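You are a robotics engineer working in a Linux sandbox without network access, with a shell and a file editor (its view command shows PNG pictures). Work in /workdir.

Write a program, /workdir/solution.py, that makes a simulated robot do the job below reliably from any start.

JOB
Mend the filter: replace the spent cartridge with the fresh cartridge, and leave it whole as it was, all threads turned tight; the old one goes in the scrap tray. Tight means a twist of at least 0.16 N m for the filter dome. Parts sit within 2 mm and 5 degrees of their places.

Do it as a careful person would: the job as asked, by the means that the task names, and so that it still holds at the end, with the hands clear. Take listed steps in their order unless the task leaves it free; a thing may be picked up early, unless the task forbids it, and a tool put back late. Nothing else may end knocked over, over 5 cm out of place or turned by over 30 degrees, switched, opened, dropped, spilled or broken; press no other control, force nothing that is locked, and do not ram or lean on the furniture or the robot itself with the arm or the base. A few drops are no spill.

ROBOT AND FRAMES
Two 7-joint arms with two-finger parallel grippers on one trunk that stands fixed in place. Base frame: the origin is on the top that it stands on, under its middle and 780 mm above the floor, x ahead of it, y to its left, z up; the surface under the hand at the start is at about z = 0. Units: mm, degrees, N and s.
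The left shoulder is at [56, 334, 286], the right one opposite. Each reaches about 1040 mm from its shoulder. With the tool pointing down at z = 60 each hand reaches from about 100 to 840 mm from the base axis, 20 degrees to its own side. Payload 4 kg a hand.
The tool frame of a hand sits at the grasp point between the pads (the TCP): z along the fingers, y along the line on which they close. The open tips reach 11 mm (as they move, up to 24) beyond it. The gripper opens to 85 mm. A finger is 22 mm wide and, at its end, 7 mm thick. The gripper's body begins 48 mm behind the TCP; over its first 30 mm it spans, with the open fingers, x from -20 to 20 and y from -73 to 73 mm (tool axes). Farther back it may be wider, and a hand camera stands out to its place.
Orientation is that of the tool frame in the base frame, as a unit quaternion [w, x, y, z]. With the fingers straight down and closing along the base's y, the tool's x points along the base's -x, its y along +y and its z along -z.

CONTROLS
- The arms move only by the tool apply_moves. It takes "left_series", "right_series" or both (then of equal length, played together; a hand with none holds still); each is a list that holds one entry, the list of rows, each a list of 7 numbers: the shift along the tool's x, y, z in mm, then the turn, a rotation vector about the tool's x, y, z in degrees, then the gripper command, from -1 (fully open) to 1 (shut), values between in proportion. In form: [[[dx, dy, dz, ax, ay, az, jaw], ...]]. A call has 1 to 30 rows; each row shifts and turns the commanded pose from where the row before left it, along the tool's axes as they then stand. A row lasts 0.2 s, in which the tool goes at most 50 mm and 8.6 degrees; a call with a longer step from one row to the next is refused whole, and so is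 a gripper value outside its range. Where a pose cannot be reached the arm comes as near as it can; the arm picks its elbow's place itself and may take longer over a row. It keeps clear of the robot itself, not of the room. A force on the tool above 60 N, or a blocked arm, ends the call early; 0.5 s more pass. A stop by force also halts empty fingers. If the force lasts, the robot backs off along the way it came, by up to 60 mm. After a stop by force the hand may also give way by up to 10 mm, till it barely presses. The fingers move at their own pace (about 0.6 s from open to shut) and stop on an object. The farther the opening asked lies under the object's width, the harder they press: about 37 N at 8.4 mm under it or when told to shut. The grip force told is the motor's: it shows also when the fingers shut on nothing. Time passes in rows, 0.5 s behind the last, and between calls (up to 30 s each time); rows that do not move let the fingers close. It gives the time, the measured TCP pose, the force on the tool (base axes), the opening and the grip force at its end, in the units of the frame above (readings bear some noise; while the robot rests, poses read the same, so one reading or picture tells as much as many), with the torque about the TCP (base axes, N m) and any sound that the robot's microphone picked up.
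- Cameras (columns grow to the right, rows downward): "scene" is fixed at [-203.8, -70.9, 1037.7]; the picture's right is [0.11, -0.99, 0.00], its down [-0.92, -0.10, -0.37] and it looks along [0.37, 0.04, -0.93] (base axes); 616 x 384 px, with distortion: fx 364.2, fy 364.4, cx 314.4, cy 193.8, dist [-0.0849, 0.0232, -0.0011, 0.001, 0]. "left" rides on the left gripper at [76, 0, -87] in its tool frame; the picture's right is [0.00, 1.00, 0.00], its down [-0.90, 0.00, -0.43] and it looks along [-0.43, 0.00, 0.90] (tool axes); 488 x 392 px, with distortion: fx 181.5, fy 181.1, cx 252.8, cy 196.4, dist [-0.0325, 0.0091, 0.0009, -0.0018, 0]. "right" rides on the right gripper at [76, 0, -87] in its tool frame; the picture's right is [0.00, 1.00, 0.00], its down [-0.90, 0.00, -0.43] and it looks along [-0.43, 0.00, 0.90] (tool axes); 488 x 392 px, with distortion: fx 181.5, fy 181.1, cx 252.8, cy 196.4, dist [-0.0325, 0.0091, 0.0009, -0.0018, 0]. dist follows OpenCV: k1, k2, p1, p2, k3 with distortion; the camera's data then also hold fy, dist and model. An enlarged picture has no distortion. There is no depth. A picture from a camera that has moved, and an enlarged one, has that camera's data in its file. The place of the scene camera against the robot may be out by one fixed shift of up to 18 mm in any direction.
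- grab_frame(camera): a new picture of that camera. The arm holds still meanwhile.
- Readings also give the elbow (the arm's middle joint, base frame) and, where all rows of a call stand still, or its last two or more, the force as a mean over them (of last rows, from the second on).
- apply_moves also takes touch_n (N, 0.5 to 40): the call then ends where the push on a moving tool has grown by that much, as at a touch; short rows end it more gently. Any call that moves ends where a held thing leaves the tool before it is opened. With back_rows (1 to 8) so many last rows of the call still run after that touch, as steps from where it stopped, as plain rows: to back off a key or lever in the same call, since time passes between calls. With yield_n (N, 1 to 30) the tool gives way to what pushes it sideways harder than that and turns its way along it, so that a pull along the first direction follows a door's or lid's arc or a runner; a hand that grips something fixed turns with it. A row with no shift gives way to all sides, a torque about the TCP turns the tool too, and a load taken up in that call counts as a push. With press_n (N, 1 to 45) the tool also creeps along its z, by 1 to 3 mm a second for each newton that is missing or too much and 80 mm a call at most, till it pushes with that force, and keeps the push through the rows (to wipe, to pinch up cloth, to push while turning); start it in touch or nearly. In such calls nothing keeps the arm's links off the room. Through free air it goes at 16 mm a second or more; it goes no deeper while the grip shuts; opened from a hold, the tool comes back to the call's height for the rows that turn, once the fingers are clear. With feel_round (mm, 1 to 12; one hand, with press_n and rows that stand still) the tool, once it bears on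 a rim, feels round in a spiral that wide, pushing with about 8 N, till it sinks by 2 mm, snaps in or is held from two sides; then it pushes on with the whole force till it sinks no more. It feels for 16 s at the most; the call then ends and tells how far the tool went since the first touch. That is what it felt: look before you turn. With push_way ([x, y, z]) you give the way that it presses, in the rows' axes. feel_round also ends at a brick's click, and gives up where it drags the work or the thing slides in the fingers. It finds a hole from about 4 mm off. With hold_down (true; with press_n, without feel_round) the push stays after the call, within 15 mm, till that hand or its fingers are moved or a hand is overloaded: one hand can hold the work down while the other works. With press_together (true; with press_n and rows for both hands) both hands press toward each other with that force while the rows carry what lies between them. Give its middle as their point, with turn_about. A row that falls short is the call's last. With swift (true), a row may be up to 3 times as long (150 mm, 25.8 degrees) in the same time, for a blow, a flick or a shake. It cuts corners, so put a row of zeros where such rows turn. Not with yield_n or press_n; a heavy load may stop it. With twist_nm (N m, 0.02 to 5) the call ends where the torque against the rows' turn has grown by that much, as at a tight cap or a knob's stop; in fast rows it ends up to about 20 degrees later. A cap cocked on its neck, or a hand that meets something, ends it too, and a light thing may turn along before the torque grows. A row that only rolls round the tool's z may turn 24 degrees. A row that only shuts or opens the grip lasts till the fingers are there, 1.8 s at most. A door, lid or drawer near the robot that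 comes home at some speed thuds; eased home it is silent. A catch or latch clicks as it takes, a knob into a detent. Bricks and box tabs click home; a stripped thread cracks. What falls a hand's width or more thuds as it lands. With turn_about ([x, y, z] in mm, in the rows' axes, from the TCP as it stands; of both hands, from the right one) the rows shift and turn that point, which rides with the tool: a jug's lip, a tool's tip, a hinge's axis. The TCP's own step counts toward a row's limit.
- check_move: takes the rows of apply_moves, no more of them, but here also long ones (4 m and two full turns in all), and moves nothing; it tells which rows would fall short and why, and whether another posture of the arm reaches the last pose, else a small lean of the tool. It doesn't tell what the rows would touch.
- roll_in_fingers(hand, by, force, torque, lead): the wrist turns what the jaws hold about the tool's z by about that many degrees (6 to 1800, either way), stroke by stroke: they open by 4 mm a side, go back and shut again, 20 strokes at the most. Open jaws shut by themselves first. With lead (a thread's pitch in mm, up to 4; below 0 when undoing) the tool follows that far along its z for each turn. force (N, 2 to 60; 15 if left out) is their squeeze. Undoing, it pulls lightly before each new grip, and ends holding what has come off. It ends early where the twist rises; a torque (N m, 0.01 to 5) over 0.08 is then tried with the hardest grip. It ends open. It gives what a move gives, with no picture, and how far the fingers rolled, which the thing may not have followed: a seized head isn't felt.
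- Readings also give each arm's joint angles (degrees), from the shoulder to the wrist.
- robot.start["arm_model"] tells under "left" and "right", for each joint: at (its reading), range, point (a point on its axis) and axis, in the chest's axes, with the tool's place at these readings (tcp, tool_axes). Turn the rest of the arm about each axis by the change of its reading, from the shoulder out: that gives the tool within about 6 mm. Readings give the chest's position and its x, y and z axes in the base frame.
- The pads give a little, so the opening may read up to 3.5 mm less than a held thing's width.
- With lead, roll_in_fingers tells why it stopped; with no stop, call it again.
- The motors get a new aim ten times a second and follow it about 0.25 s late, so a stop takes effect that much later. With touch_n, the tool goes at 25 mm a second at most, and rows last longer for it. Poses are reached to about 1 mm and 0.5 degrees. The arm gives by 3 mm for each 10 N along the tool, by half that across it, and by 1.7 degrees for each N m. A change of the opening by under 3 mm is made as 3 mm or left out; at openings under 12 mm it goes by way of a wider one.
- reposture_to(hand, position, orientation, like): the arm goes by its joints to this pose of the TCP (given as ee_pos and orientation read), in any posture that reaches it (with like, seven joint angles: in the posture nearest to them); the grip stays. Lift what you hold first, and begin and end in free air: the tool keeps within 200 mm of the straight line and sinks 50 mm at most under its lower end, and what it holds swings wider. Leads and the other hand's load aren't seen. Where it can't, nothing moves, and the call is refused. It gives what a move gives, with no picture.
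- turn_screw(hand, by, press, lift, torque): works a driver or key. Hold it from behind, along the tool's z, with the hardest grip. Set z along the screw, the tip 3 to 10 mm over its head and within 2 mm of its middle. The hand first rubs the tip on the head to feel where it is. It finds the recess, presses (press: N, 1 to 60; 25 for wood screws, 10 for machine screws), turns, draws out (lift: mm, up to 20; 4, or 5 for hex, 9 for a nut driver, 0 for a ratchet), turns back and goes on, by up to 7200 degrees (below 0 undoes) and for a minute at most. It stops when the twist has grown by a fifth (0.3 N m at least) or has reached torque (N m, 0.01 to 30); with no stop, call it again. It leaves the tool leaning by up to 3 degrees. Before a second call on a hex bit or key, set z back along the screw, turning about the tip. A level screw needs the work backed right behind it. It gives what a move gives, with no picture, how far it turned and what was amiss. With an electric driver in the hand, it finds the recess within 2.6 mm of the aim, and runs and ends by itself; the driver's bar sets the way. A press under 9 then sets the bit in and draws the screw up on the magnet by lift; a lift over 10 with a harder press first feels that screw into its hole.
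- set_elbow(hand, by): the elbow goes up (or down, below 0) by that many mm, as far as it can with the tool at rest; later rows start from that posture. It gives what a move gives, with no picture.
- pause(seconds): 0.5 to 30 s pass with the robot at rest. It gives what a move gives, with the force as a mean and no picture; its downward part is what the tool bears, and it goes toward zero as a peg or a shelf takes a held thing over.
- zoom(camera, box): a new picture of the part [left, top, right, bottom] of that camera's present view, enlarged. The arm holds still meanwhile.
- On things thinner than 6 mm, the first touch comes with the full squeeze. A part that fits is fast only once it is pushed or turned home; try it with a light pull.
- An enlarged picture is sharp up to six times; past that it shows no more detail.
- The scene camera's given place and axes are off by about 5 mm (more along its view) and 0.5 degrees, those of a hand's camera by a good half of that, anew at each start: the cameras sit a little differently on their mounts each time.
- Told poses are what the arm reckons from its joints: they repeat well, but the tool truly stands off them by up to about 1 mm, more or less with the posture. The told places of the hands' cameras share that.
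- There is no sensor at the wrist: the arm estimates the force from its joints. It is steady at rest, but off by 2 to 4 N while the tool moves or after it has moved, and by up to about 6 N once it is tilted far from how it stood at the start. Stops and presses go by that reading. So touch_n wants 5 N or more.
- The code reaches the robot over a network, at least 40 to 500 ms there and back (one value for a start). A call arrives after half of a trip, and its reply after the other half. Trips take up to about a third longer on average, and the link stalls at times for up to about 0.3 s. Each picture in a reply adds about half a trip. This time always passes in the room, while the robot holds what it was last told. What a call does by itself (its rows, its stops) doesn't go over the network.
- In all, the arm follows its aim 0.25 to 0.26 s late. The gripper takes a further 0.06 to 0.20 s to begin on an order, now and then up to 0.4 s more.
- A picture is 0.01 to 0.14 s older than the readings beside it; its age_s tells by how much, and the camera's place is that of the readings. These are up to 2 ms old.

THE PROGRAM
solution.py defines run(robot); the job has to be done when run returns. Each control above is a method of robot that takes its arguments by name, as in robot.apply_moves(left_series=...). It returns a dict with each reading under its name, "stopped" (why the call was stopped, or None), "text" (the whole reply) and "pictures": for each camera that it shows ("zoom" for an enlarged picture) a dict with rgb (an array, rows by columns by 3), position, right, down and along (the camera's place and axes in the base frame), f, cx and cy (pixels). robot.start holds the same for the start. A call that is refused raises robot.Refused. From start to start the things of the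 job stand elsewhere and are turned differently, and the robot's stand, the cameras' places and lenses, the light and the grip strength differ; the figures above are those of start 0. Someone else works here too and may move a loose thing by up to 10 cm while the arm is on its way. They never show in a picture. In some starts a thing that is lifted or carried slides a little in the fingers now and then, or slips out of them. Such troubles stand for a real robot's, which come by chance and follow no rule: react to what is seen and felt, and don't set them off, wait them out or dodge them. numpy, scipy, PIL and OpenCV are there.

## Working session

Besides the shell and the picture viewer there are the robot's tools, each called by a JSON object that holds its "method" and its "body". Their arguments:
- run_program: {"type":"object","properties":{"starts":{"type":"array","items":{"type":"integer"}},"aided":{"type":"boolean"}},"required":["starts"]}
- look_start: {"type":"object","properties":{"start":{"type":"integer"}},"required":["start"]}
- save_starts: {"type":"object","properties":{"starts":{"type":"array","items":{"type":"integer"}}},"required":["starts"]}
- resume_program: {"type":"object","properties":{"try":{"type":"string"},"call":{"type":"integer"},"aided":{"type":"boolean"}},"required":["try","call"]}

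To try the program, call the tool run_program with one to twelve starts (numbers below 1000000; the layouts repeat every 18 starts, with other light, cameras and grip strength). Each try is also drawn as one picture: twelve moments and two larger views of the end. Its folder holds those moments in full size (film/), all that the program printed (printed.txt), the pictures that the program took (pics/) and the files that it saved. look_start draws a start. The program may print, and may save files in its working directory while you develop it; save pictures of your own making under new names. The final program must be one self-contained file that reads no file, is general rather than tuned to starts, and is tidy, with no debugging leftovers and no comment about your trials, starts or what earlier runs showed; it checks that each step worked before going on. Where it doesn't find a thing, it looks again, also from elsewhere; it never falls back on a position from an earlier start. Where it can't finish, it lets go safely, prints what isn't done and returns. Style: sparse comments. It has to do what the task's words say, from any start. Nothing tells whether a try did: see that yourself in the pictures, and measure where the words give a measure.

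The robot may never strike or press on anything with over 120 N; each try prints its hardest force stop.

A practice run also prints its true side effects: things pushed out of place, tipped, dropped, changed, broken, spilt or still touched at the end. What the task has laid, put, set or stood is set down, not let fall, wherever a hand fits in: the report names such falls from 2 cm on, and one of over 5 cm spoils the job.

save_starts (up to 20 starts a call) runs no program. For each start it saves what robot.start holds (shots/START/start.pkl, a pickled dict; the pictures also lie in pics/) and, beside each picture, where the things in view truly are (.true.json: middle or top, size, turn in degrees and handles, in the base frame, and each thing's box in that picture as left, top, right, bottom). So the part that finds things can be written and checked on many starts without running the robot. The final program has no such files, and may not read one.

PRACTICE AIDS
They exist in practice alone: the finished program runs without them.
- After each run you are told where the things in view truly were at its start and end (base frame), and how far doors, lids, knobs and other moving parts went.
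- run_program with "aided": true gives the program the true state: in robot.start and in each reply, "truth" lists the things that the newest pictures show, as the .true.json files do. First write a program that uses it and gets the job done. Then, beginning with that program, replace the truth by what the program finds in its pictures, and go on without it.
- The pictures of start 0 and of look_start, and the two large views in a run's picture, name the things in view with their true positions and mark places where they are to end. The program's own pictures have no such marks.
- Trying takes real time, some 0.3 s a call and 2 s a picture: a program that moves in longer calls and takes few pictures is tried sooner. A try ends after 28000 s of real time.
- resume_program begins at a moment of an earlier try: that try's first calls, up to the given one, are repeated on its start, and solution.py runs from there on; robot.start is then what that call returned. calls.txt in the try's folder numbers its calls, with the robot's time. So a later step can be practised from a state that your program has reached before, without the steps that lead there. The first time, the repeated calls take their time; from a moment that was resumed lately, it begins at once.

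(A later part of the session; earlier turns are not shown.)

```bash
cd /workdir && ls && cat src/motion.py
```

```text
e1.py
e2.py
e3.py
e4.py
e5.py
e6.py
e7.py
e8.py
geo.py
kin.py
lib.py
mk.sh
mont.py
pics
runs
shots
solution.py
src
start0
survey.py
import cv2
import numpy as np
from scipy.optimize import least_squares
from scipy.spatial.transform import Rotation

UP = np.array([0., 0., 1.])
DOWN = np.diag([-1., 1., -1.])


class Trouble(Exception):
    pass


class Slipped(Trouble):
    pass


def turn(vector):
    return Rotation.from_rotvec(vector, degrees=True).as_matrix()


def axes(pose):
    """Tool axes of a pose [x, y, z, lean about x, lean about y, yaw]."""
    return turn([pose[3], pose[4], 0]) @ turn([0, 0, pose[5]]) @ DOWN


def attitude(R, near):
    pivot = np.cross(-UP, R[:, 2])
    size = np.linalg.norm(pivot)
    lean = pivot * np.degrees(np.arctan2(size, -R[2, 2])) / max(size, 1e-9)
    flat = turn(-lean) @ R
    yaw = np.degrees(np.arctan2(-flat[1, 0], -flat[0, 0]))
    return np.array([lean[0], lean[1], near + (yaw - near + 180) % 360 - 180])


def pose_at(xy, z, yaw, lean=(0, 0)):
    return np.array([xy[0], xy[1], z, lean[0], lean[1], yaw], float)


def shifted(pose, dx=0., dy=0., dz=0., dyaw=0.):
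    return pose + np.array([dx, dy, dz, 0, 0, dyaw])


class Arm:
    def __init__(self, robot, side):
        self.robot, self.side = robot, side
        self.sign = 1 if side == 'left' else -1
        self.shoulder = np.array(robot.start['arm_model'][side]['point'][0][:2])
        self.reply = robot.start
        self.opening = 85.
        self.aim = self.pose

    def __getitem__(self, name):
        return np.array(self.reply[f'{self.side}_{name}'], float)

    def bearing(self, xy):
        d = np.asarray(xy[:2]) - self.shoulder
        return np.degrees(np.arctan2(d[1], d[0]))

    def wrapped(self, yaw, xy):
        """The same yaw, on the branch that the wrist reaches at xy."""
        middle = self.bearing(xy) + 170 * self.sign
        return middle + (yaw - middle + 180) % 360 - 180

    @property
    def pose(self):
        w, x, y, z = self['orientation']
        near = self.bearing(self['ee_pos']) + self.sign * (170 - self['joint angles'][6])
        return np.r_[self['ee_pos'], attitude(Rotation.from_quat([x, y, z, w]).as_matrix(), near)]

    @property
    def gap(self):
        return float(self['finger_gap'])

    def rows(self, poses):
        """Rows in steps of 0.1, with each remainder carried on to the next."""
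        rows, p, R = [], self.aim[:3], axes(self.aim)
        for pose in poses:
            shift = np.round(R.T @ (pose[:3] - p), 1)
            twist = np.round(Rotation.from_matrix(R.T @ axes(pose)).as_rotvec(degrees=True), 1)
            p, R = p + R @ shift, R @ turn(twist)
            rows.append([float(v) for v in (*shift, *twist, 1 - self.opening / 42.5)])
        return rows

    def reaches(self, *poses):
        path, before = [], self.aim
        for pose in poses:
            n = int(abs(pose[5] - before[5]) // 120) + 1
            path += [before + (pose - before) * (k + 1) / n for k in range(n)]
            before = pose
        text = self.robot.check_move(**{self.side + '_series': [self.rows(path)]})['text']
        return 'fall short' not in text

    def play(self, poses, **options):
        for k in range(0, len(poses), 30):
            part, before = poses[k:k + 30], self.aim
            self.reply = self.robot.apply_moves(**{self.side + '_series': [self.rows(part)]}, **options)
            stopped = self.reply['stopped']
            self.aim = part[-1].copy()
            if stopped and 'lies on the row' in stopped:
                way = self.aim[:3] - before[:3]
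                self.aim = before + (self.aim - before) * ((self.pose[:3] - before[:3]) @ way) / max(way @ way, 1e-9)
            elif stopped:
                self.aim = self.pose
            if stopped:
                return stopped
        return None

    def line(self, goal, step=35., swing=8., rest=0):
        d = goal - self.aim
        n = max(np.linalg.norm(d[:3]) / step, (np.hypot(d[3], d[4]) + abs(d[5])) / swing)
        weights = np.ones(1) if n <= 1 else np.r_[.5, np.ones(int(np.ceil(n)) - 1), .5]
        return [self.aim + d * s for s in np.cumsum(weights) / weights.sum()] + [goal] * rest

    def go(self, goal, step=35., swing=8., rest=0):
        """A move through free air."""
        stopped = self.play(self.line(goal, step, swing, rest))
        if stopped:
            raise (Slipped if self.opening == 0 and self['grip_force'] >= 0 and self.gap < 6 else Trouble)(stopped)
        miss = self.pose - self.aim
        if np.linalg.norm(miss[:3]) > 8 or np.abs(miss[3:]).max() > 4:
            self.aim = self.pose
            raise Trouble(f'the {self.side} arm fell short of its goal'+self.reply['text'][-400:])
        self.aim = self.aim + .25 * miss

    def pause(self):
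        self.reply = self.robot.pause(seconds=.5)

    def settle(self, goal, step=20.):
        """A move that is trimmed until the reading agrees with the goal."""
        self.go(goal, step)
        for _ in range(3):
            self.pause()
            miss = goal - self.pose
            if np.linalg.norm(miss[:2]) < .35 and abs(miss[2]) < .8:
                break
            miss[3:] *= .5
            self.play([self.aim + .85 * miss])
        self.aim = goal.copy()

    def grip(self, opening):
        self.opening = opening
        self.play([self.aim])
        return self.gap
```

```bash
cd /workdir && cat src/aided.py
```

```text
import pickle
LOG=[]
OUT=open('log.txt','w')
def print(*a): OUT.write(' '.join(str(x) for x in a)+'\n'); OUT.flush()
def log(a,tag):
    print(f"{a.reply['time_s']:.0f} {a.side[0]} {tag}: p{np.round(a.pose,1).tolist()} F{a['contact_force'].tolist()} Tz{a['wrist_torque'][2]} gap {a.gap} g {a['grip_force']} j{a['joint angles'].astype(int).tolist()} {(a.reply['stopped'] or '')[:150]} {a.reply.get('sound','')}")
T={}
def keep(a,tag,r,cam):
    for t in r.get('truth',[]): T[t['name']]=t
    p=dict(r['pictures'][cam]); p['rgb']=cv2.imencode('.png',p['rgb'])[1]
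    LOG.append(dict(tag=tag,side=a.side,pic=p,pose=a.pose,gap=a.gap,truth={t['name']:t for t in r.get('truth',[])}))
def shot(a,tag):
    a.pause(); keep(a,tag,a.robot.grab_frame(camera=a.side),a.side)
def zoom(a,tag,X,r):
    a.pause()
    p=a.robot.start['pictures'][a.side]; P=a.pose; R=axes(P)
    d=R.T@(np.array(X,float)-P[:3])-[76,0,-87]
    z=d@[-.43,0,.903]; u=p['cx']+p['f']*d[1]/z; v=p['cy']+p['f']*(d@[-.903,0,-.43])/z
    h=max(r*p['f']/z,33); w=h*488/392
    keep(a,tag,a.robot.zoom(camera=a.side,box=[int(max(0,u-w)),int(max(0,v-h)),int(min(488,u+w)),int(min(392,v+h))]),'zoom')
def C(n): return np.array(T[n]['centre'],float)
def held(a,n,tag,dz,r):
    zoom(a,tag,a.pose[:3]+[0,0,dz],r)
    print('   ',tag,n,np.round(C(n)-a.pose[:3],1),T[n]['tilt'])
def touch(a,z,n=6):
    s=a.play(a.line(pose_at(a.aim,z,a.aim[5],a.aim[3:5]),3),touch_n=n); log(a,'touch'); return s
def up(a,z,step=25): a.go(pose_at(a.aim,z,a.aim[5],a.aim[3:5]),step)
def elbow(a):
    a.reply=a.robot.set_elbow(hand=a.side,by=200); a.aim=a.pose; log(a,'elbow')
def park(a):
    up(a,max(a.aim[2],380))
    if a.aim[0]<250: a.go(pose_at([250,100*a.sign],380,a.wrapped(180,[250,100*a.sign])))
    a.go(pose_at([450,470*a.sign],400,a.wrapped(180,[450,470*a.sign]))); elbow(a)
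def chase(a,n,z,tag,zc,r,yaw=-180):
    for k in range(3):
        P=C(n); a.go(pose_at(P,max(a.aim[2],z+70),yaw)); up(a,z); zoom(a,tag,[*P[:2],zc],r)
        if np.linalg.norm(C(n)-P)<3: return
        print('MOVED',n,P,C(n)); up(a,230); shot(a,'search')
def run(robot):
    try: job(robot)
    except Trouble as e:
        print('TROUBLE',repr(e))
        for a in ARMS: log(a,'end'); shot(a,'end')
        print([(n,T[n]['centre'],T[n]['tilt']) for n in ('fresh cartridge','spent cartridge','brass screen','filter dome') if n in T])
    pickle.dump(LOG,open('log.pkl','wb'))
def job(robot):
    global ARMS
    r,l=ARMS=Arm(robot,'right'),Arm(robot,'left')
    for t in robot.start['truth']: T[t['name']]=t
    for a in (l,r): up(a,380)
    park(l)
    r.go(pose_at([130,0],380,-180)); up(r,300); elbow(r); shot(r,'survey'); log(r,'survey')
    A=C('filter dome')[:2]
    for yaw,z in ((-180,230),(-255,185),(-165,185),(-75,185)):
        r.go(pose_at(A,z,yaw)); zoom(r,'base',[*A,18],75)
    r.grip(66); r.go(pose_at(A,185,-250)); r.settle(pose_at(A,103,-250)); log(r,'at dome')
    z=103
    for k in range(5):
        r.grip(0); push=4 if k==0 else 1
        r.play([pose_at(A,z-push,-250)]*2); log(r,'pressed')
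        s=r.play(r.line(pose_at(A,z-push+1.5,-70),swing=4 if k==0 else 8)); z+=1.5; log(r,'undone')
        r.play([pose_at(A,z,-70)])
        if k<4: r.grip(60); r.go(pose_at(A,z,-250))
    up(r,z+10,4); log(r,'lifted'); zoom(r,'off',[*A,18],75)
    up(r,205,12); held(r,'filter dome','dome held',-60,50)
    F=C('fresh cartridge')[:2]
    spots=[np.array(s,float) for s in ((190,70),(195,-20),(190,-95))]
    spots=[s for s in spots if np.linalg.norm(s-F)>70]
    if F[1]>0: spots=spots[::-1]
    Dp,Sp=spots[0],spots[1]
    r.go(pose_at(Dp,205,-180),20); held(r,'filter dome','dome held',-60,50); up(r,100); touch(r,75); r.grip(70); up(r,185)
    zoom(r,'dome parked',[*Dp,60],70)
    r.go(pose_at(A,185,-180)); r.grip(30); up(r,150); zoom(r,'screen',[*A,86],35)
    r.settle(pose_at(C('brass screen'),113,-180)); r.grip(0); up(r,135,8); held(r,'brass screen','screen held',-24,32)
    r.go(pose_at(Sp,135,-180),20); up(r,50); held(r,'brass screen','screen held',-24,32); touch(r,28,5); r.grip(30); up(r,80)
    zoom(r,'screen parked',[*Sp,9],35); up(r,150)
    r.go(pose_at(A,150,-180)); r.grip(52); zoom(r,'spent',[*A,84],35)
    r.settle(pose_at(C('spent cartridge'),80,-180)); r.grip(0); up(r,130,8); held(r,'spent cartridge','spent held',-25,42)
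    r.go(pose_at([87,200],130,-180),20); up(r,75); held(r,'spent cartridge','spent held',-25,42); touch(r,52); r.grip(52); up(r,180)
    shot(r,'tray')
    a=r if F[1]>0 or np.linalg.norm(F-r.shoulder)>245 and F[0]>100 else l
    r.go(pose_at(A,200,-180)); elbow(r); zoom(r,'empty',[*A,18],75)
    if a is l:
        park(r); l.go(pose_at([150,0],380,170)); log(l,'in')
        for yaw,z in ((170,230),(80,185),(10,185),(230,185)):
            l.go(pose_at(A,z,yaw)); zoom(l,'base',[*A,18],75)
    up(a,230); shot(a,'search'); a.grip(55)
    for k in range(2):
        F=C('fresh cartridge')[:2]
        away=F-r.shoulder; lean=np.zeros(2)
        yaw=180
        if np.linalg.norm(away)<150:
            away/=np.linalg.norm(away); lean=15*np.array([-away[1],away[0]]); yaw=np.degrees(np.arctan2(-away[1],-away[0]))
        elif F[0]<100: yaw=90
        G=pose_at(F,56,a.wrapped(yaw,F),lean)
        H=G.copy(); H[:3]-=axes(G)[:,2]*60
        W=H.copy(); W[:3]-=axes(G)[:,2]*100
        print('reach',G,a.reaches(W,H,G))
        a.go(W); a.go(H); log(a,'hover'); zoom(a,'fresh',[*F,62],45); shot(a,'hover')
        if np.linalg.norm(C('fresh cartridge')[:2]-F)<3: break
        print('MOVED',F,C('fresh cartridge')); a.go(W)
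    a.settle(G); zoom(a,'fresh in jaws',[*F,50],42); print('   now',C('fresh cartridge')); a.grip(0); log(a,'gripped'); a.go(H,12); held(a,'fresh cartridge','fresh held',-25,42)
    a.go(W,20)
    I=pose_at(A,W[2],a.wrapped(180,A),(0,0)); I[3:]=attitude(turn([0,0,I[5]-G[5]])@axes(G),I[5])
    a.go(I,20); up(a,115); held(a,'fresh cartridge','fresh held',-25,42)
    off=C('fresh cartridge')-a.pose[:3]
    a.settle(shifted(I,0,0,-off[2]+31+43-I[2])); touch(a,70); a.grip(52); a.go(a.aim-np.r_[axes(a.aim)[:,2]*80,0,0,0])
    if a is l: park(l); r.go(pose_at([150,0],380,-180)); elbow(r)
    r.go(pose_at(A,150,-180)); zoom(r,'fresh seated',[*A,84],35); r.grip(30)
    chase(r,'brass screen',80,'screen parked',9,35)
    r.settle(pose_at(C('brass screen'),36,-180)); r.grip(0); log(r,'gripped'); up(r,135,15)
    r.go(pose_at(C('fresh cartridge'),135,-180),20); held(r,'brass screen','screen held',-24,32)
    r.settle(pose_at(C('fresh cartridge'),124,-180)); touch(r,106,5); r.grip(30); up(r,150); zoom(r,'screen',[*A,86],35)
    up(r,185); r.grip(70); chase(r,'filter dome',185,'dome parked',60,70)
    r.settle(pose_at(C('filter dome'),83,-180)); r.grip(0); up(r,205,15)
    r.go(pose_at(A,205,-180),20); held(r,'filter dome','dome held',-60,50); r.go(pose_at(A,205,-70)); r.settle(pose_at(A,130,-70),10); touch(r,100)
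    z=r.pose[2]
    for k in range(7):
        r.grip(0); r.play([pose_at(A,z-3.5,-70)]*2); log(r,'pressed')
        s=r.play(r.line(pose_at(A,z-5,-250),swing=4),twist_nm=.3); log(r,'turned'); z=r.pose[2]
        if s: break
        r.play([pose_at(A,z,-250)]); r.grip(60); r.go(pose_at(A,z,-70))
    for k in range(5):
        r.play([pose_at(A,z-4.5,r.aim[5])]); r.play([shifted(r.aim,dyaw=-2)]*4); log(r,'tight')
        if r['wrist_torque'][2]>.35: break
    r.play([pose_at(A,z,r.aim[5]+1)]); r.grip(70); up(r,200); zoom(r,'done',[*A,18],75)
```

```bash
cd /workdir && cat geo.py mont.py && ls runs && cat runs/015_start4/log.txt | cut -c1-220 | head -150
```

```text
import json, numpy as np, cv2
def load(f):
    p={k:(np.array(v) if isinstance(v,list) else v) for k,v in json.load(open(f.replace('.png','.json'))).items()}
    p['rgb']=cv2.imread(f)[:,:,::-1].copy(); return p
def proj(p,X):
    d=np.array(X,float)-p['position']; z=d@p['along']; x=d@p['right']/z; y=d@p['down']/z
    if 'dist' in p:
        k1,k2,p1,p2,k3=p['dist']; r2=x*x+y*y; s=1+k1*r2+k2*r2*r2+k3*r2**3
        x,y=x*s+2*p1*x*y+p2*(r2+2*x*x),y*s+p1*(r2+2*y*y)+2*p2*x*y
    return np.stack([p['cx']+p['f']*x,p['cy']+p.get('fy',p['f'])*y],-1)
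def ray(p,u):
    d=p['along']+(u[0]-p['cx'])/p['f']*p['right']+(u[1]-p['cy'])/p['f']*p['down']; return d/np.linalg.norm(d)
def onz(p,u,z):
    d=ray(p,u); return p['position']+d*(z-p['position'][2])/d[2]
def tri(obs):
    A=np.zeros((3,3));b=np.zeros(3)
    for p,u in obs:
        d=ray(p,u);M=np.eye(3)-np.outer(d,d);A+=M;b+=M@p['position']
    return np.linalg.solve(A,b)
def circ(c,r,n=90):
    a=np.linspace(0,2*np.pi,n); return np.array(c)+r*np.stack([np.cos(a),np.sin(a),0*a],1)
def draw(p,curves,s=2):
    im=cv2.resize(p['rgb'][:,:,::-1],None,fx=s,fy=s,interpolation=cv2.INTER_CUBIC)
    for c in curves:
        u=(proj(p,c)+.5)*s-.5
        cv2.polylines(im,[np.round(u*16).astype(np.int32)],False,(0,255,0),1,cv2.LINE_AA,4)
    return im
import sys, cv2, numpy as np
def mont(files,out,cols=2,scale=1.0):
    ims=[cv2.imread(f) if isinstance(f,str) else f for f in files]
    h=max(i.shape[0] for i in ims); w=max(i.shape[1] for i in ims)
    rows=(len(ims)+cols-1)//cols
    M=np.zeros((rows*h,cols*w,3),np.uint8)
    for k,i in enumerate(ims):
        M[k//cols*h:k//cols*h+i.shape[0],k%cols*w:k%cols*w+i.shape[1]]=i
    if scale!=1: M=cv2.resize(M,None,fx=scale,fy=scale,interpolation=cv2.INTER_AREA if scale<1 else cv2.INTER_CUBIC)
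    cv2.imwrite(out,M)
if __name__=='__main__':
    mont(sys.argv[3:],sys.argv[1],int(sys.argv[2]))
002_start1
003_start13
003_start14
004_start14
005_start14
006_start14
007_start14
008_start14
009_start14
010_start14
011_start14
012_start14
013_start2
014_start2
014_start3
015_start15
015_start17
015_start3
015_start4
015_start6
015_start8
10 l elbow: p[449.9, 469.7, 399.8, -0.2, 0.2, 180.1] F[-0.6, 0.8, 0.7] Tz0.13 gap 85.1 g 0.1 j[-17, 13, 3, 73, 0, 93, 20]  
18 r elbow: p[129.9, 0.3, 299.9, 0.0, -0.1, -179.8] F[1.3, 0.3, -0.5] Tz0.01 gap 85.1 g 0.1 j[43, 7, -38, 101, 5, 72, -83]  
19 r survey: p[129.9, 0.3, 299.9, 0.0, -0.1, -179.8] F[1.3, 0.2, -0.4] Tz0.01 gap 85.1 g 0.0 j[43, 7, -38, 101, 5, 72, -83]  
45 r at dome: p[117.3, -5.1, 103.0, 0.1, -0.1, -249.9] F[0.8, -1.2, 1.5] Tz-0.03 gap 65.9 g 0.1 j[67, 23, -16, 124, 11, 33, -161]  
48 r pressed: p[116.9, -5.3, 103.1, 0.1, -0.1, -249.9] F[-2.8, -3.6, 11.2] Tz0.01 gap 49.3 g 37.3 j[69, 22, -13, 124, 9, 33, -159]  
58 r undone: p[117.5, -6.1, 104.5, -0.1, 0.3, -70.3] F[-2.6, -3.1, 11.9] Tz0.0 gap 49.3 g 37.1 j[35, 38, -63, 123, 47, 48, -19]  
68 r pressed: p[117.4, -5.1, 104.6, 0.1, 0.2, -249.9] F[-0.4, 0.4, 2.2] Tz-0.06 gap 49.3 g 36.6 j[69, 22, -13, 124, 8, 33, -158]  
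73 r undone: p[117.6, -6.2, 106.6, -0.2, -0.0, -69.8] F[0.3, -2.4, 6.5] Tz-0.09 gap 49.3 g 36.8 j[35, 38, -63, 123, 47, 48, -19]  
83 r pressed: p[117.7, -5.3, 106.6, -0.2, -0.0, -249.9] F[-0.3, -1.1, 2.7] Tz0.07 gap 49.3 g 36.7 j[70, 22, -12, 124, 8, 34, -158]  
89 r undone: p[117.8, -5.8, 108.0, 0.1, 0.1, -70.0] F[2.2, -1.7, 7.7] Tz-0.06 gap 49.3 g 36.5 j[35, 37, -63, 123, 46, 48, -18]  
99 r pressed: p[117.4, -4.5, 107.3, 0.1, 0.3, -250.0] F[1.1, 3.2, 0.9] Tz-0.05 gap 49.3 g 36.7 j[69, 22, -12, 124, 7, 34, -157]  
104 r undone: p[118.1, -6.4, 108.9, -0.0, -0.3, -70.3] F[1.7, -1.3, 5.6] Tz-0.01 gap 49.3 g 36.1 j[35, 37, -63, 123, 46, 48, -18]  
114 r pressed: p[117.5, -4.7, 108.5, 0.0, -0.2, -250.2] F[0.6, 1.5, 0.3] Tz-0.01 gap 49.3 g 36.7 j[70, 22, -12, 124, 8, 34, -158]  
119 r undone: p[117.3, -5.6, 108.8, -0.3, -0.2, -70.0] F[-2.6, -2.2, 0.0] Tz0.05 gap 49.3 g 36.6 j[36, 37, -62, 122, 46, 48, -18]  
121 r lifted: p[117.0, -4.7, 120.0, 0.0, -0.2, -70.0] F[-2.2, -1.0, 0.1] Tz-0.12 gap 49.3 g 36.4 j[35, 36, -64, 122, 44, 49, -16]  
    dome held filter dome [  0.4   0.8 -24. ] 1
    dome held filter dome [  0.8   0.2 -23.2] 0
135 r touch: p[190.0, 70.1, 82.7, -0.1, 0.1, -179.7] F[-1.2, 0.6, 1.6] Tz0.0 gap 48.3 g 34.0 j[49, 37, -32, 108, 28, 42, -98] stopped in row 9 (right hand): the force on the tool changed by as much as was asked; the comm
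    screen held brass screen [  0.   -0.1 -24. ] 0
    screen held brass screen [ -0.4   0.3 -24.2] 0
161 r touch: p[195.3, -19.2, 35.9, -0.2, 0.2, -180.1] F[0.7, 1.0, 2.2] Tz-0.03 gap 12.8 g 36.6 j[48, 35, -24, 125, 34, 25, -100] stopped in row 7 (right hand): the force on the tool changed by as much as was asked; the c
    spent held spent cartridge [  0.2   0.  -26.7] 0
    spent held spent cartridge [ -0.1   0.7 -27. ] 0
188 r touch: p[86.8, 201.0, 61.9, 0.1, -0.1, -180.0] F[-0.6, -0.2, 0.3] Tz-0.13 gap 31.7 g 36.7 j[70, 49, -30, 86, 28, 52, -109] stopped in row 8 (right hand): the force on the tool changed by as much as was asked; the c
196 r elbow: p[116.7, -5.3, 198.4, -0.2, -0.2, -180.0] F[-0.2, 0.8, -0.5] Tz-0.02 gap 51.8 g 0.1 j[63, 12, -19, 115, 5, 52, -86]  
206 r elbow: p[450.3, -469.5, 398.8, 0.1, 0.0, -179.9] F[-1.4, 0.1, 2.5] Tz-0.13 gap 51.8 g 0.0 j[5, 14, 35, 74, -8, 93, 28]  
210 l in: p[149.2, -0.2, 380.3, -0.1, -0.1, 170.0] F[-0.7, 1.3, 2.4] Tz-0.09 gap 85.1 g 0.0 j[29, 7, -52, 87, 6, 87, -71]  
reach [ 167. -206.   56.    0.    0.  180.] True
235 l hover: p[167.2, -205.7, 115.4, 0.0, -0.0, 179.9] F[0.5, 0.9, -0.7] Tz0.16 gap 55.0 g 0.1 j[59, 47, -36, 79, 29, 61, -100]  
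   now [ 167. -206.   31.]
247 l gripped: p[167.4, -205.8, 55.7, -0.1, -0.0, 180.0] F[1.3, 0.7, -0.8] Tz0.04 gap 31.7 g 36.3 j[60, 52, -32, 82, 32, 54, -102]  
    fresh held fresh cartridge [ -0.5   0.7 -24.9] 0
    fresh held fresh cartridge [ -0.4   0.2 -24.4] 0
262 l touch: p[117.5, -5.1, 80.2, -0.1, -0.3, 180.0] F[0.4, 0.4, -0.6] Tz0.03 gap 31.7 g 36.5 j[55, 30, -33, 123, 31, 33, -112] stopped in row 9 (left hand): the force on the tool changed by as much as was asked; the com
273 l elbow: p[448.8, 470.1, 401.2, 0.0, -0.3, 180.0] F[1.7, 1.2, 1.1] Tz-0.04 gap 51.8 g 0.1 j[-15, 13, 5, 73, -1, 92, 21]  
278 r elbow: p[149.9, -0.1, 379.3, 0.0, -0.0, -179.9] F[-0.6, 0.8, 1.4] Tz-0.1 gap 52.5 g 0.2 j[52, 4, -24, 88, 2, 87, -76]  
290 r gripped: p[195.1, -19.0, 36.4, 0.0, -0.0, -180.3] F[-1.6, 0.3, 0.3] Tz-0.06 gap 0.0 g 27.7 j[58, 33, -10, 126, 16, 21, -82]  
    screen held brass screen [  83.8 -103.3 -123.3] 0
304 r touch: p[116.5, -5.3, 107.5, -0.1, -0.1, -179.9] F[0.4, 0.8, 0.5] Tz-0.05 gap 0.0 g 27.9 j[65, 22, -18, 124, 12, 35, -93] stopped in row 7 (right hand): the force on the tool changed by as much as was asked; the co
    dome held filter dome [ -0.5   0.1 -24.8] 0
340 r touch: p[117.4, -5.2, 110.1, -0.2, 0.1, -69.9] F[1.3, -1.2, -0.3] Tz-0.07 gap 48.3 g 36.7 j[52, 25, -35, 123, 24, 38, 5] stopped in row 9 (right hand): the force on the tool changed by as much as was asked; the com
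341 r pressed: p[117.3, -5.2, 110.1, -0.3, 0.0, -69.9] F[3.0, -2.9, 7.6] Tz-0.04 gap 48.3 g 36.8 j[52, 25, -35, 123, 24, 38, 4]  
352 r turned: p[117.8, -5.6, 108.5, 0.1, -0.2, -249.9] F[1.4, -2.1, 7.7] Tz-0.06 gap 48.3 g 36.3 j[91, 21, 15, 125, -9, 34, -140]  
361 r pressed: p[117.6, -5.2, 109.0, 0.1, -0.1, -70.2] F[1.4, -0.3, 11.6] Tz-0.06 gap 48.3 g 36.8 j[53, 25, -34, 123, 23, 37, 5]  
373 r turned: p[117.7, -4.8, 107.5, -0.3, 0.0, -250.0] F[3.3, -1.7, 12.8] Tz-0.05 gap 48.3 g 37.3 j[92, 21, 16, 124, -10, 35, -138]  
383 r pressed: p[117.7, -4.7, 107.9, -0.2, -0.0, -70.0] F[4.4, -3.1, 12.5] Tz-0.09 gap 48.3 g 37.2 j[54, 25, -33, 123, 23, 37, 6]  
395 r turned: p[117.7, -4.8, 106.4, -0.1, -0.1, -250.0] F[1.6, -0.6, 11.5] Tz-0.01 gap 48.3 g 36.8 j[93, 22, 17, 124, -11, 34, -137]  
404 r pressed: p[117.4, -4.5, 106.4, -0.2, 0.1, -70.2] F[4.2, -0.9, 9.1] Tz-0.03 gap 48.3 g 36.5 j[55, 25, -32, 123, 22, 36, 6]  
417 r turned: p[117.6, -4.9, 105.0, 0.1, -0.2, -248.9] F[-0.5, 0.8, 0.0] Tz-0.12 gap 48.3 g 36.5 j[94, 22, 18, 125, -11, 34, -136] stopped in row 16 (right hand): the torque grew by the amount asked; the commanded pose i
419 r tight: p[117.6, -4.8, 105.0, 0.0, -0.2, -249.8] F[-1.2, -1.9, 11.0] Tz0.29 gap 48.3 g 37.1 j[94, 22, 18, 125, -12, 34, -136]  
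421 r tight: p[117.3, -4.1, 104.9, 0.3, -0.0, -251.7] F[-1.0, -1.8, 11.6] Tz0.44 gap 48.3 g 36.6 j[94, 22, 19, 125, -12, 34, -138]  
```

```bash
cd /workdir && for s in 3 6 8 15; do echo == $s; grep -E "held|MOVED|now|gripped|tight|TROUBLE|reach|touch" runs/015_start$s/log.txt | cut -c1-130; done; cat mk.sh
```

```text
== 3
    dome held filter dome [ -0.3  -0.2 -23.8] 1
    dome held filter dome [ -0.5  -0.3 -24.1] 0
135 r touch: p[189.2, 70.3, 82.8, -0.1, -0.1, -179.7] F[-0.5, 0.7, 2.9] Tz-0.13 gap 49.2 g 36.4 j[49, 37, -33, 108, 29, 42, -99] s
    screen held brass screen [  0.7   0.1 -24.1] 0
    screen held brass screen [  0.9   0.2 -24.6] 0
158 r touch: p[194.6, -20.1, 36.2, -0.2, -0.3, -180.2] F[-0.1, 0.2, 3.5] Tz-0.04 gap 12.8 g 36.6 j[47, 36, -26, 125, 37, 25, -103]
    spent held spent cartridge [  0.3   0.  -26.5] 0
    spent held spent cartridge [  0.    0.1 -27.2] 0
181 r touch: p[87.0, 200.4, 62.0, -0.0, 0.1, -179.7] F[-0.5, 0.1, 1.3] Tz-0.03 gap 31.6 g 37.0 j[69, 49, -31, 86, 30, 52, -110] st
reach [ 30. -85.  56.   0.   0.  90.] True
   now [ 30. -85.  31.]
240 l gripped: p[30.1, -85.2, 56.2, -0.0, 0.2, 90.2] F[0.1, 0.0, -0.3] Tz-0.14 gap 30.0 g 36.4 j[-69, -38, -150, 110, -29, 38, 26]
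    fresh held fresh cartridge [  0.4   0.1 -24.6] 0
    fresh held fresh cartridge [  0.2   0.  -25. ] 0
260 l touch: p[117.0, -4.8, 78.4, 0.0, -0.1, 180.1] F[0.5, 0.6, 1.7] Tz0.14 gap 30.0 g 36.1 j[-67, -34, -129, 123, -42, 40, -33] s
295 r gripped: p[194.6, -19.8, 35.3, -0.1, -0.0, -179.9] F[-0.8, 0.2, 2.5] Tz-0.07 gap 12.8 g 36.5 j[54, 34, -16, 126, 24, 22, -90
    screen held brass screen [ -0.1   0.1 -23.2] 0
304 r touch: p[116.8, -5.4, 112.0, 0.0, -0.0, -179.9] F[-1.1, 1.3, 2.5] Tz0.04 gap 12.8 g 36.8 j[60, 23, -24, 123, 16, 36, -96] st
    dome held filter dome [  0.4  -0.4 -23.9] 0
338 r touch: p[117.4, -5.5, 108.9, -0.1, 0.2, -69.9] F[-1.7, -1.0, 2.5] Tz0.01 gap 48.8 g 36.5 j[47, 28, -42, 123, 29, 39, 0] stop
413 r turned: p[116.8, -5.0, 104.8, 0.2, 0.1, -245.9] F[-2.2, -0.9, 3.0] Tz-0.22 gap 48.4 g 36.4 j[88, 21, 11, 125, -8, 33, -137] 
415 r tight: p[116.8, -5.0, 104.7, 0.1, -0.1, -247.2] F[-1.2, -3.9, 13.4] Tz0.3 gap 48.4 g 36.1 j[89, 21, 12, 125, -8, 33, -138]  
417 r tight: p[116.8, -5.0, 104.8, 0.1, -0.1, -249.2] F[-1.3, -2.8, 14.6] Tz0.29 gap 48.4 g 36.0 j[89, 21, 12, 125, -8, 33, -140] 
419 r tight: p[116.8, -5.0, 104.7, 0.1, -0.1, -251.2] F[-0.2, -2.3, 12.3] Tz0.25 gap 48.4 g 35.8 j[90, 21, 13, 125, -8, 33, -141] 
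421 r tight: p[116.3, -4.6, 104.8, 0.3, -0.0, -252.8] F[-2.1, -2.5, 12.3] Tz0.38 gap 48.4 g 36.5 j[90, 21, 13, 125, -9, 33, -143] 
== 6
    dome held filter dome [ -0.3   0.1 -23.7] 0
    dome held filter dome [  0.3   0.3 -24.6] 0
132 r touch: p[189.6, -95.1, 83.0, -0.0, 0.2, -179.7] F[0.6, -1.9, 1.5] Tz0.09 gap 49.2 g 25.8 j[45, 21, -18, 136, 16, 24, -77] st
    screen held brass screen [ -0.8  -0.2 -24.3] 0
    screen held brass screen [ -0.6   0.5 -24.4] 0
158 r touch: p[195.2, -19.7, 41.0, -0.1, -0.1, -179.8] F[1.3, -1.7, -0.2] Tz0.01 gap 12.8 g 26.0 j[53, 33, -17, 125, 24, 23, -90] 
    spent held spent cartridge [  0.1   0.5 -26.9] 0
    spent held spent cartridge [  0.1   0.5 -27.2] 0
186 r touch: p[87.0, 200.3, 61.9, -0.0, -0.3, -180.3] F[0.9, -1.3, 1.6] Tz0.03 gap 31.5 g 25.7 j[74, 47, -21, 86, 21, 50, -103] st
reach [ 181.  148.   56.    0.    0. -180.] True
   now [181. 148.  31.]
209 r gripped: p[180.8, 148.1, 56.0, 0.0, 0.1, -180.2] F[1.2, -0.9, -0.7] Tz0.0 gap 29.2 g 25.7 j[62, 44, -21, 95, 21, 44, -93]  
    fresh held fresh cartridge [ -0.4   0.2 -24.8] 0
    fresh held fresh cartridge [ -0.3   0.3 -23.2] 0
228 r touch: p[117.3, -5.4, 75.8, 0.0, 0.1, -180.1] F[0.9, -1.8, 1.5] Tz0.04 gap 29.2 g 24.6 j[63, 28, -21, 125, 20, 29, -100] sto
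241 r gripped: p[194.7, -18.9, 36.6, -0.1, -0.3, -180.2] F[2.2, 0.6, 0.4] Tz0.08 gap 12.8 g 25.4 j[56, 33, -14, 126, 21, 22, -88] 
    screen held brass screen [ -0.3   0.2 -24.5] 1
252 r touch: p[117.4, -5.3, 113.7, 0.0, 0.1, -180.2] F[2.5, -1.3, 1.9] Tz0.09 gap 12.8 g 26.0 j[60, 22, -24, 123, 15, 36, -96] sto
    dome held filter dome [ -0.3   0.3 -23.6] 0
286 r touch: p[117.2, -5.6, 109.0, -0.2, -0.0, -69.8] F[2.2, -1.1, 1.5] Tz0.09 gap 48.5 g 25.6 j[47, 28, -42, 123, 30, 39, 0] stop
360 r turned: p[117.3, -6.9, 104.2, -0.1, 0.1, -235.3] F[0.4, -0.5, 0.3] Tz-0.01 gap 48.5 g 26.5 j[86, 21, 8, 125, -5, 33, -128] s
362 r tight: p[117.2, -6.8, 104.1, -0.3, 0.0, -236.9] F[2.5, -7.5, 12.9] Tz0.16 gap 48.5 g 25.6 j[87, 21, 9, 125, -6, 33, -130]  
364 r tight: p[117.2, -6.9, 104.1, -0.1, 0.1, -238.4] F[2.0, -6.6, 13.1] Tz0.13 gap 48.5 g 25.7 j[87, 21, 9, 125, -6, 33, -131]  
367 r tight: p[117.1, -6.8, 104.1, -0.3, 0.0, -240.7] F[0.9, -7.3, 11.7] Tz0.12 gap 48.5 g 26.1 j[87, 21, 10, 125, -6, 33, -133]  
369 r tight: p[117.1, -6.8, 104.0, -0.3, 0.0, -242.5] F[0.4, -7.0, 13.5] Tz0.25 gap 48.5 g 26.2 j[88, 21, 10, 125, -7, 33, -134]  
371 r tight: p[117.0, -6.8, 104.0, -0.3, 0.0, -244.6] F[0.2, -7.8, 12.2] Tz0.43 gap 48.5 g 25.3 j[88, 21, 11, 125, -7, 33, -136]  
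== 8
    dome held filter dome [  0.5  -0.1 -23.6] 0
    dome held filter dome [  0.   -0.4 -23.7] 0
148 r touch: p[189.9, 69.9, 82.8, -0.2, -0.0, -179.8] F[2.0, -0.3, 0.0] Tz-0.01 gap 49.2 g 20.9 j[49, 37, -33, 108, 29, 43, -98] s
    screen held brass screen [  0.   -0.1 -23.8] 0
    screen held brass screen [  0.3   0.3 -28.5] 1
172 r touch: p[195.2, -19.8, 41.0, -0.1, -0.1, -180.2] F[1.2, -1.1, 2.1] Tz-0.1 gap 12.9 g 20.9 j[47, 35, -25, 125, 34, 26, -100] 
    spent held spent cartridge [  0.6   0.4 -26.9] 0
    spent held spent cartridge [ -0.2  -0.2 -26.9] 0
204 r touch: p[87.0, 201.0, 61.9, 0.0, -0.0, -180.1] F[0.9, -0.2, -0.4] Tz-0.05 gap 31.7 g 20.8 j[69, 49, -30, 86, 29, 52, -109] s
reach [ 120.         -260.           56.          -11.38884904    9.7618706
   now [ 120. -260.   31.]
272 l gripped: p[120.9, -260.1, 55.9, -11.6, 9.7, 229.8] F[1.0, 0.1, 0.7] Tz0.14 gap 30.0 g 20.6 j[62, 51, -27, 84, 14, 38, -139] 
    fresh held fresh cartridge [  0.1  -0.9 -24.9] 0
    fresh held fresh cartridge [ -0.6   0.2 -25.2] 0
292 l touch: p[116.5, -5.5, 78.0, -0.0, 15.1, 180.1] F[0.1, 0.5, 1.0] Tz0.25 gap 30.0 g 20.8 j[36, 38, -44, 120, 19, 36, -91] stop
328 r gripped: p[196.4, -20.0, 35.5, 0.0, -0.0, -180.1] F[2.7, -0.1, 0.2] Tz-0.07 gap 12.9 g 20.9 j[57, 33, -10, 126, 16, 21, -82]
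    screen held brass screen [ -1.1  -0.1 -23.6] 0
341 r touch: p[116.1, -5.1, 112.6, 0.0, -0.0, -180.0] F[2.0, -1.2, -0.1] Tz0.09 gap 12.9 g 21.3 j[64, 22, -19, 123, 12, 35, -92] s
    dome held filter dome [ -0.9  -0.6 -23.8] 1
382 r touch: p[116.4, -4.6, 108.5, 0.2, 0.0, -70.0] F[2.3, -0.3, 2.3] Tz0.03 gap 49.2 g 20.7 j[52, 25, -35, 123, 24, 37, 4] stoppe
472 r turned: p[116.5, -5.5, 102.4, -0.2, -0.0, -72.4] F[1.4, 0.7, -0.8] Tz-0.22 gap 48.5 g 20.7 j[56, 25, -30, 124, 22, 35, 4] st
475 r tight: p[116.5, -5.2, 102.2, -0.1, -0.1, -73.6] F[0.6, -3.0, 10.2] Tz0.27 gap 48.5 g 21.1 j[57, 25, -29, 124, 22, 35, 3]  
477 r tight: p[116.5, -4.5, 101.8, -0.1, -0.1, -75.3] F[0.6, -2.9, 10.9] Tz0.29 gap 48.5 g 21.4 j[57, 25, -29, 124, 21, 35, 2]  
480 r tight: p[116.0, -4.1, 100.8, 0.3, -0.1, -77.5] F[0.9, -2.4, 7.1] Tz0.25 gap 48.8 g 20.7 j[58, 25, -28, 124, 21, 34, 0]  
482 r tight: p[116.3, -3.9, 100.5, 0.2, 0.0, -79.6] F[-0.8, -1.4, 9.0] Tz0.33 gap 48.8 g 20.5 j[58, 25, -28, 124, 20, 34, -1]  
485 r tight: p[116.5, -3.9, 100.1, 0.4, -0.1, -81.4] F[-1.8, -1.7, 8.2] Tz0.32 gap 49.2 g 20.9 j[58, 25, -27, 124, 20, 34, -2]  
== 15
    dome held filter dome [  0.2   0.5 -23.4] 0
    dome held filter dome [ -0.2   0.4 -23.1] 0
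136 r touch: p[190.4, 70.0, 82.4, 0.0, 0.1, -180.0] F[-1.2, 0.3, 0.3] Tz0.02 gap 49.2 g 26.9 j[49, 37, -33, 108, 29, 42, -99] stop
    screen held brass screen [  0.1   0.1 -24.2] 0
    screen held brass screen [  0.    0.3 -24.1] 0
159 r touch: p[194.8, -19.8, 36.3, -0.3, -0.0, -180.0] F[0.2, 0.3, 1.2] Tz-0.01 gap 12.8 g 26.8 j[47, 36, -26, 125, 36, 26, -102] 
    spent held spent cartridge [ -0.2   0.2 -26.7] 0
    spent held spent cartridge [  0.1  -0.1 -26.9] 0
182 r touch: p[86.6, 200.4, 61.9, 0.0, -0.0, -180.0] F[-0.1, -0.8, 0.3] Tz0.01 gap 31.6 g 26.4 j[68, 50, -32, 86, 30, 52, -110] st
reach [  -4.         -247.           56.          -11.87871112   -9.15948809
   now [  -4. -247.   31.]
244 l gripped: p[-4.0, -247.2, 55.9, -12.1, -9.0, -52.3] F[0.1, 0.8, 0.1] Tz0.04 gap 31.6 g 26.7 j[70, 64, -63, 87, 77, 69, 79]  
    fresh held fresh cartridge [  0.    0.5 -25.5] 0
    fresh held fresh cartridge [  0.   -0.2 -25.5] 0
264 l touch: p[116.7, -4.5, 78.7, 0.2, 14.9, 179.9] F[0.7, 0.3, -0.6] Tz0.15 gap 31.6 g 27.1 j[43, 34, -33, 120, 6, 34, -78] stopp
293 r gripped: p[194.9, -19.7, 35.8, 0.0, -0.0, -180.0] F[-0.4, 0.9, -0.8] Tz-0.03 gap 12.8 g 26.6 j[54, 34, -15, 126, 23, 22, -89
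    screen held brass screen [  0.   -0.3 -30.4] 2
306 r touch: p[116.6, -4.7, 119.4, 0.0, -0.0, -180.0] F[0.2, 1.9, -0.7] Tz-0.05 gap 12.8 g 26.7 j[60, 22, -24, 123, 14, 37, -95] s
    dome held filter dome [  0.    0.3 -24.4] 0
339 r touch: p[117.0, -5.4, 109.3, 0.1, -0.1, -70.3] F[-0.3, -0.7, 0.9] Tz-0.13 gap 49.2 g 27.0 j[48, 27, -41, 123, 29, 39, 0] sto
419 r turned: p[116.5, -5.1, 103.2, 0.0, -0.2, -245.5] F[-0.6, 0.4, 0.0] Tz-0.14 gap 48.4 g 26.3 j[89, 22, 12, 125, -8, 33, -136] 
421 r tight: p[116.7, -5.2, 103.2, 0.0, -0.2, -246.5] F[-1.9, -2.3, 10.6] Tz0.21 gap 48.4 g 26.3 j[90, 22, 12, 125, -8, 33, -137] 
424 r tight: p[116.7, -5.2, 103.2, 0.0, -0.2, -248.8] F[-1.3, -2.2, 11.1] Tz0.21 gap 48.4 g 26.2 j[90, 22, 13, 125, -9, 33, -139] 
426 r tight: p[116.7, -5.1, 103.2, 0.0, -0.2, -250.6] F[-2.3, -2.7, 10.3] Tz0.24 gap 48.4 g 26.3 j[91, 22, 14, 125, -9, 33, -140] 
428 r tight: p[116.7, -5.1, 103.2, 0.0, -0.2, -252.6] F[0.1, -2.6, 10.2] Tz0.25 gap 48.4 g 26.1 j[91, 22, 14, 125, -9, 33, -142]  
430 r tight: p[116.6, -5.0, 103.1, 0.0, -0.2, -254.6] F[0.1, -3.0, 10.3] Tz0.29 gap 48.4 g 25.7 j[92, 22, 15, 125, -10, 33, -144] 
#!/bin/bash
cat lib.py $1 > solution.py
```

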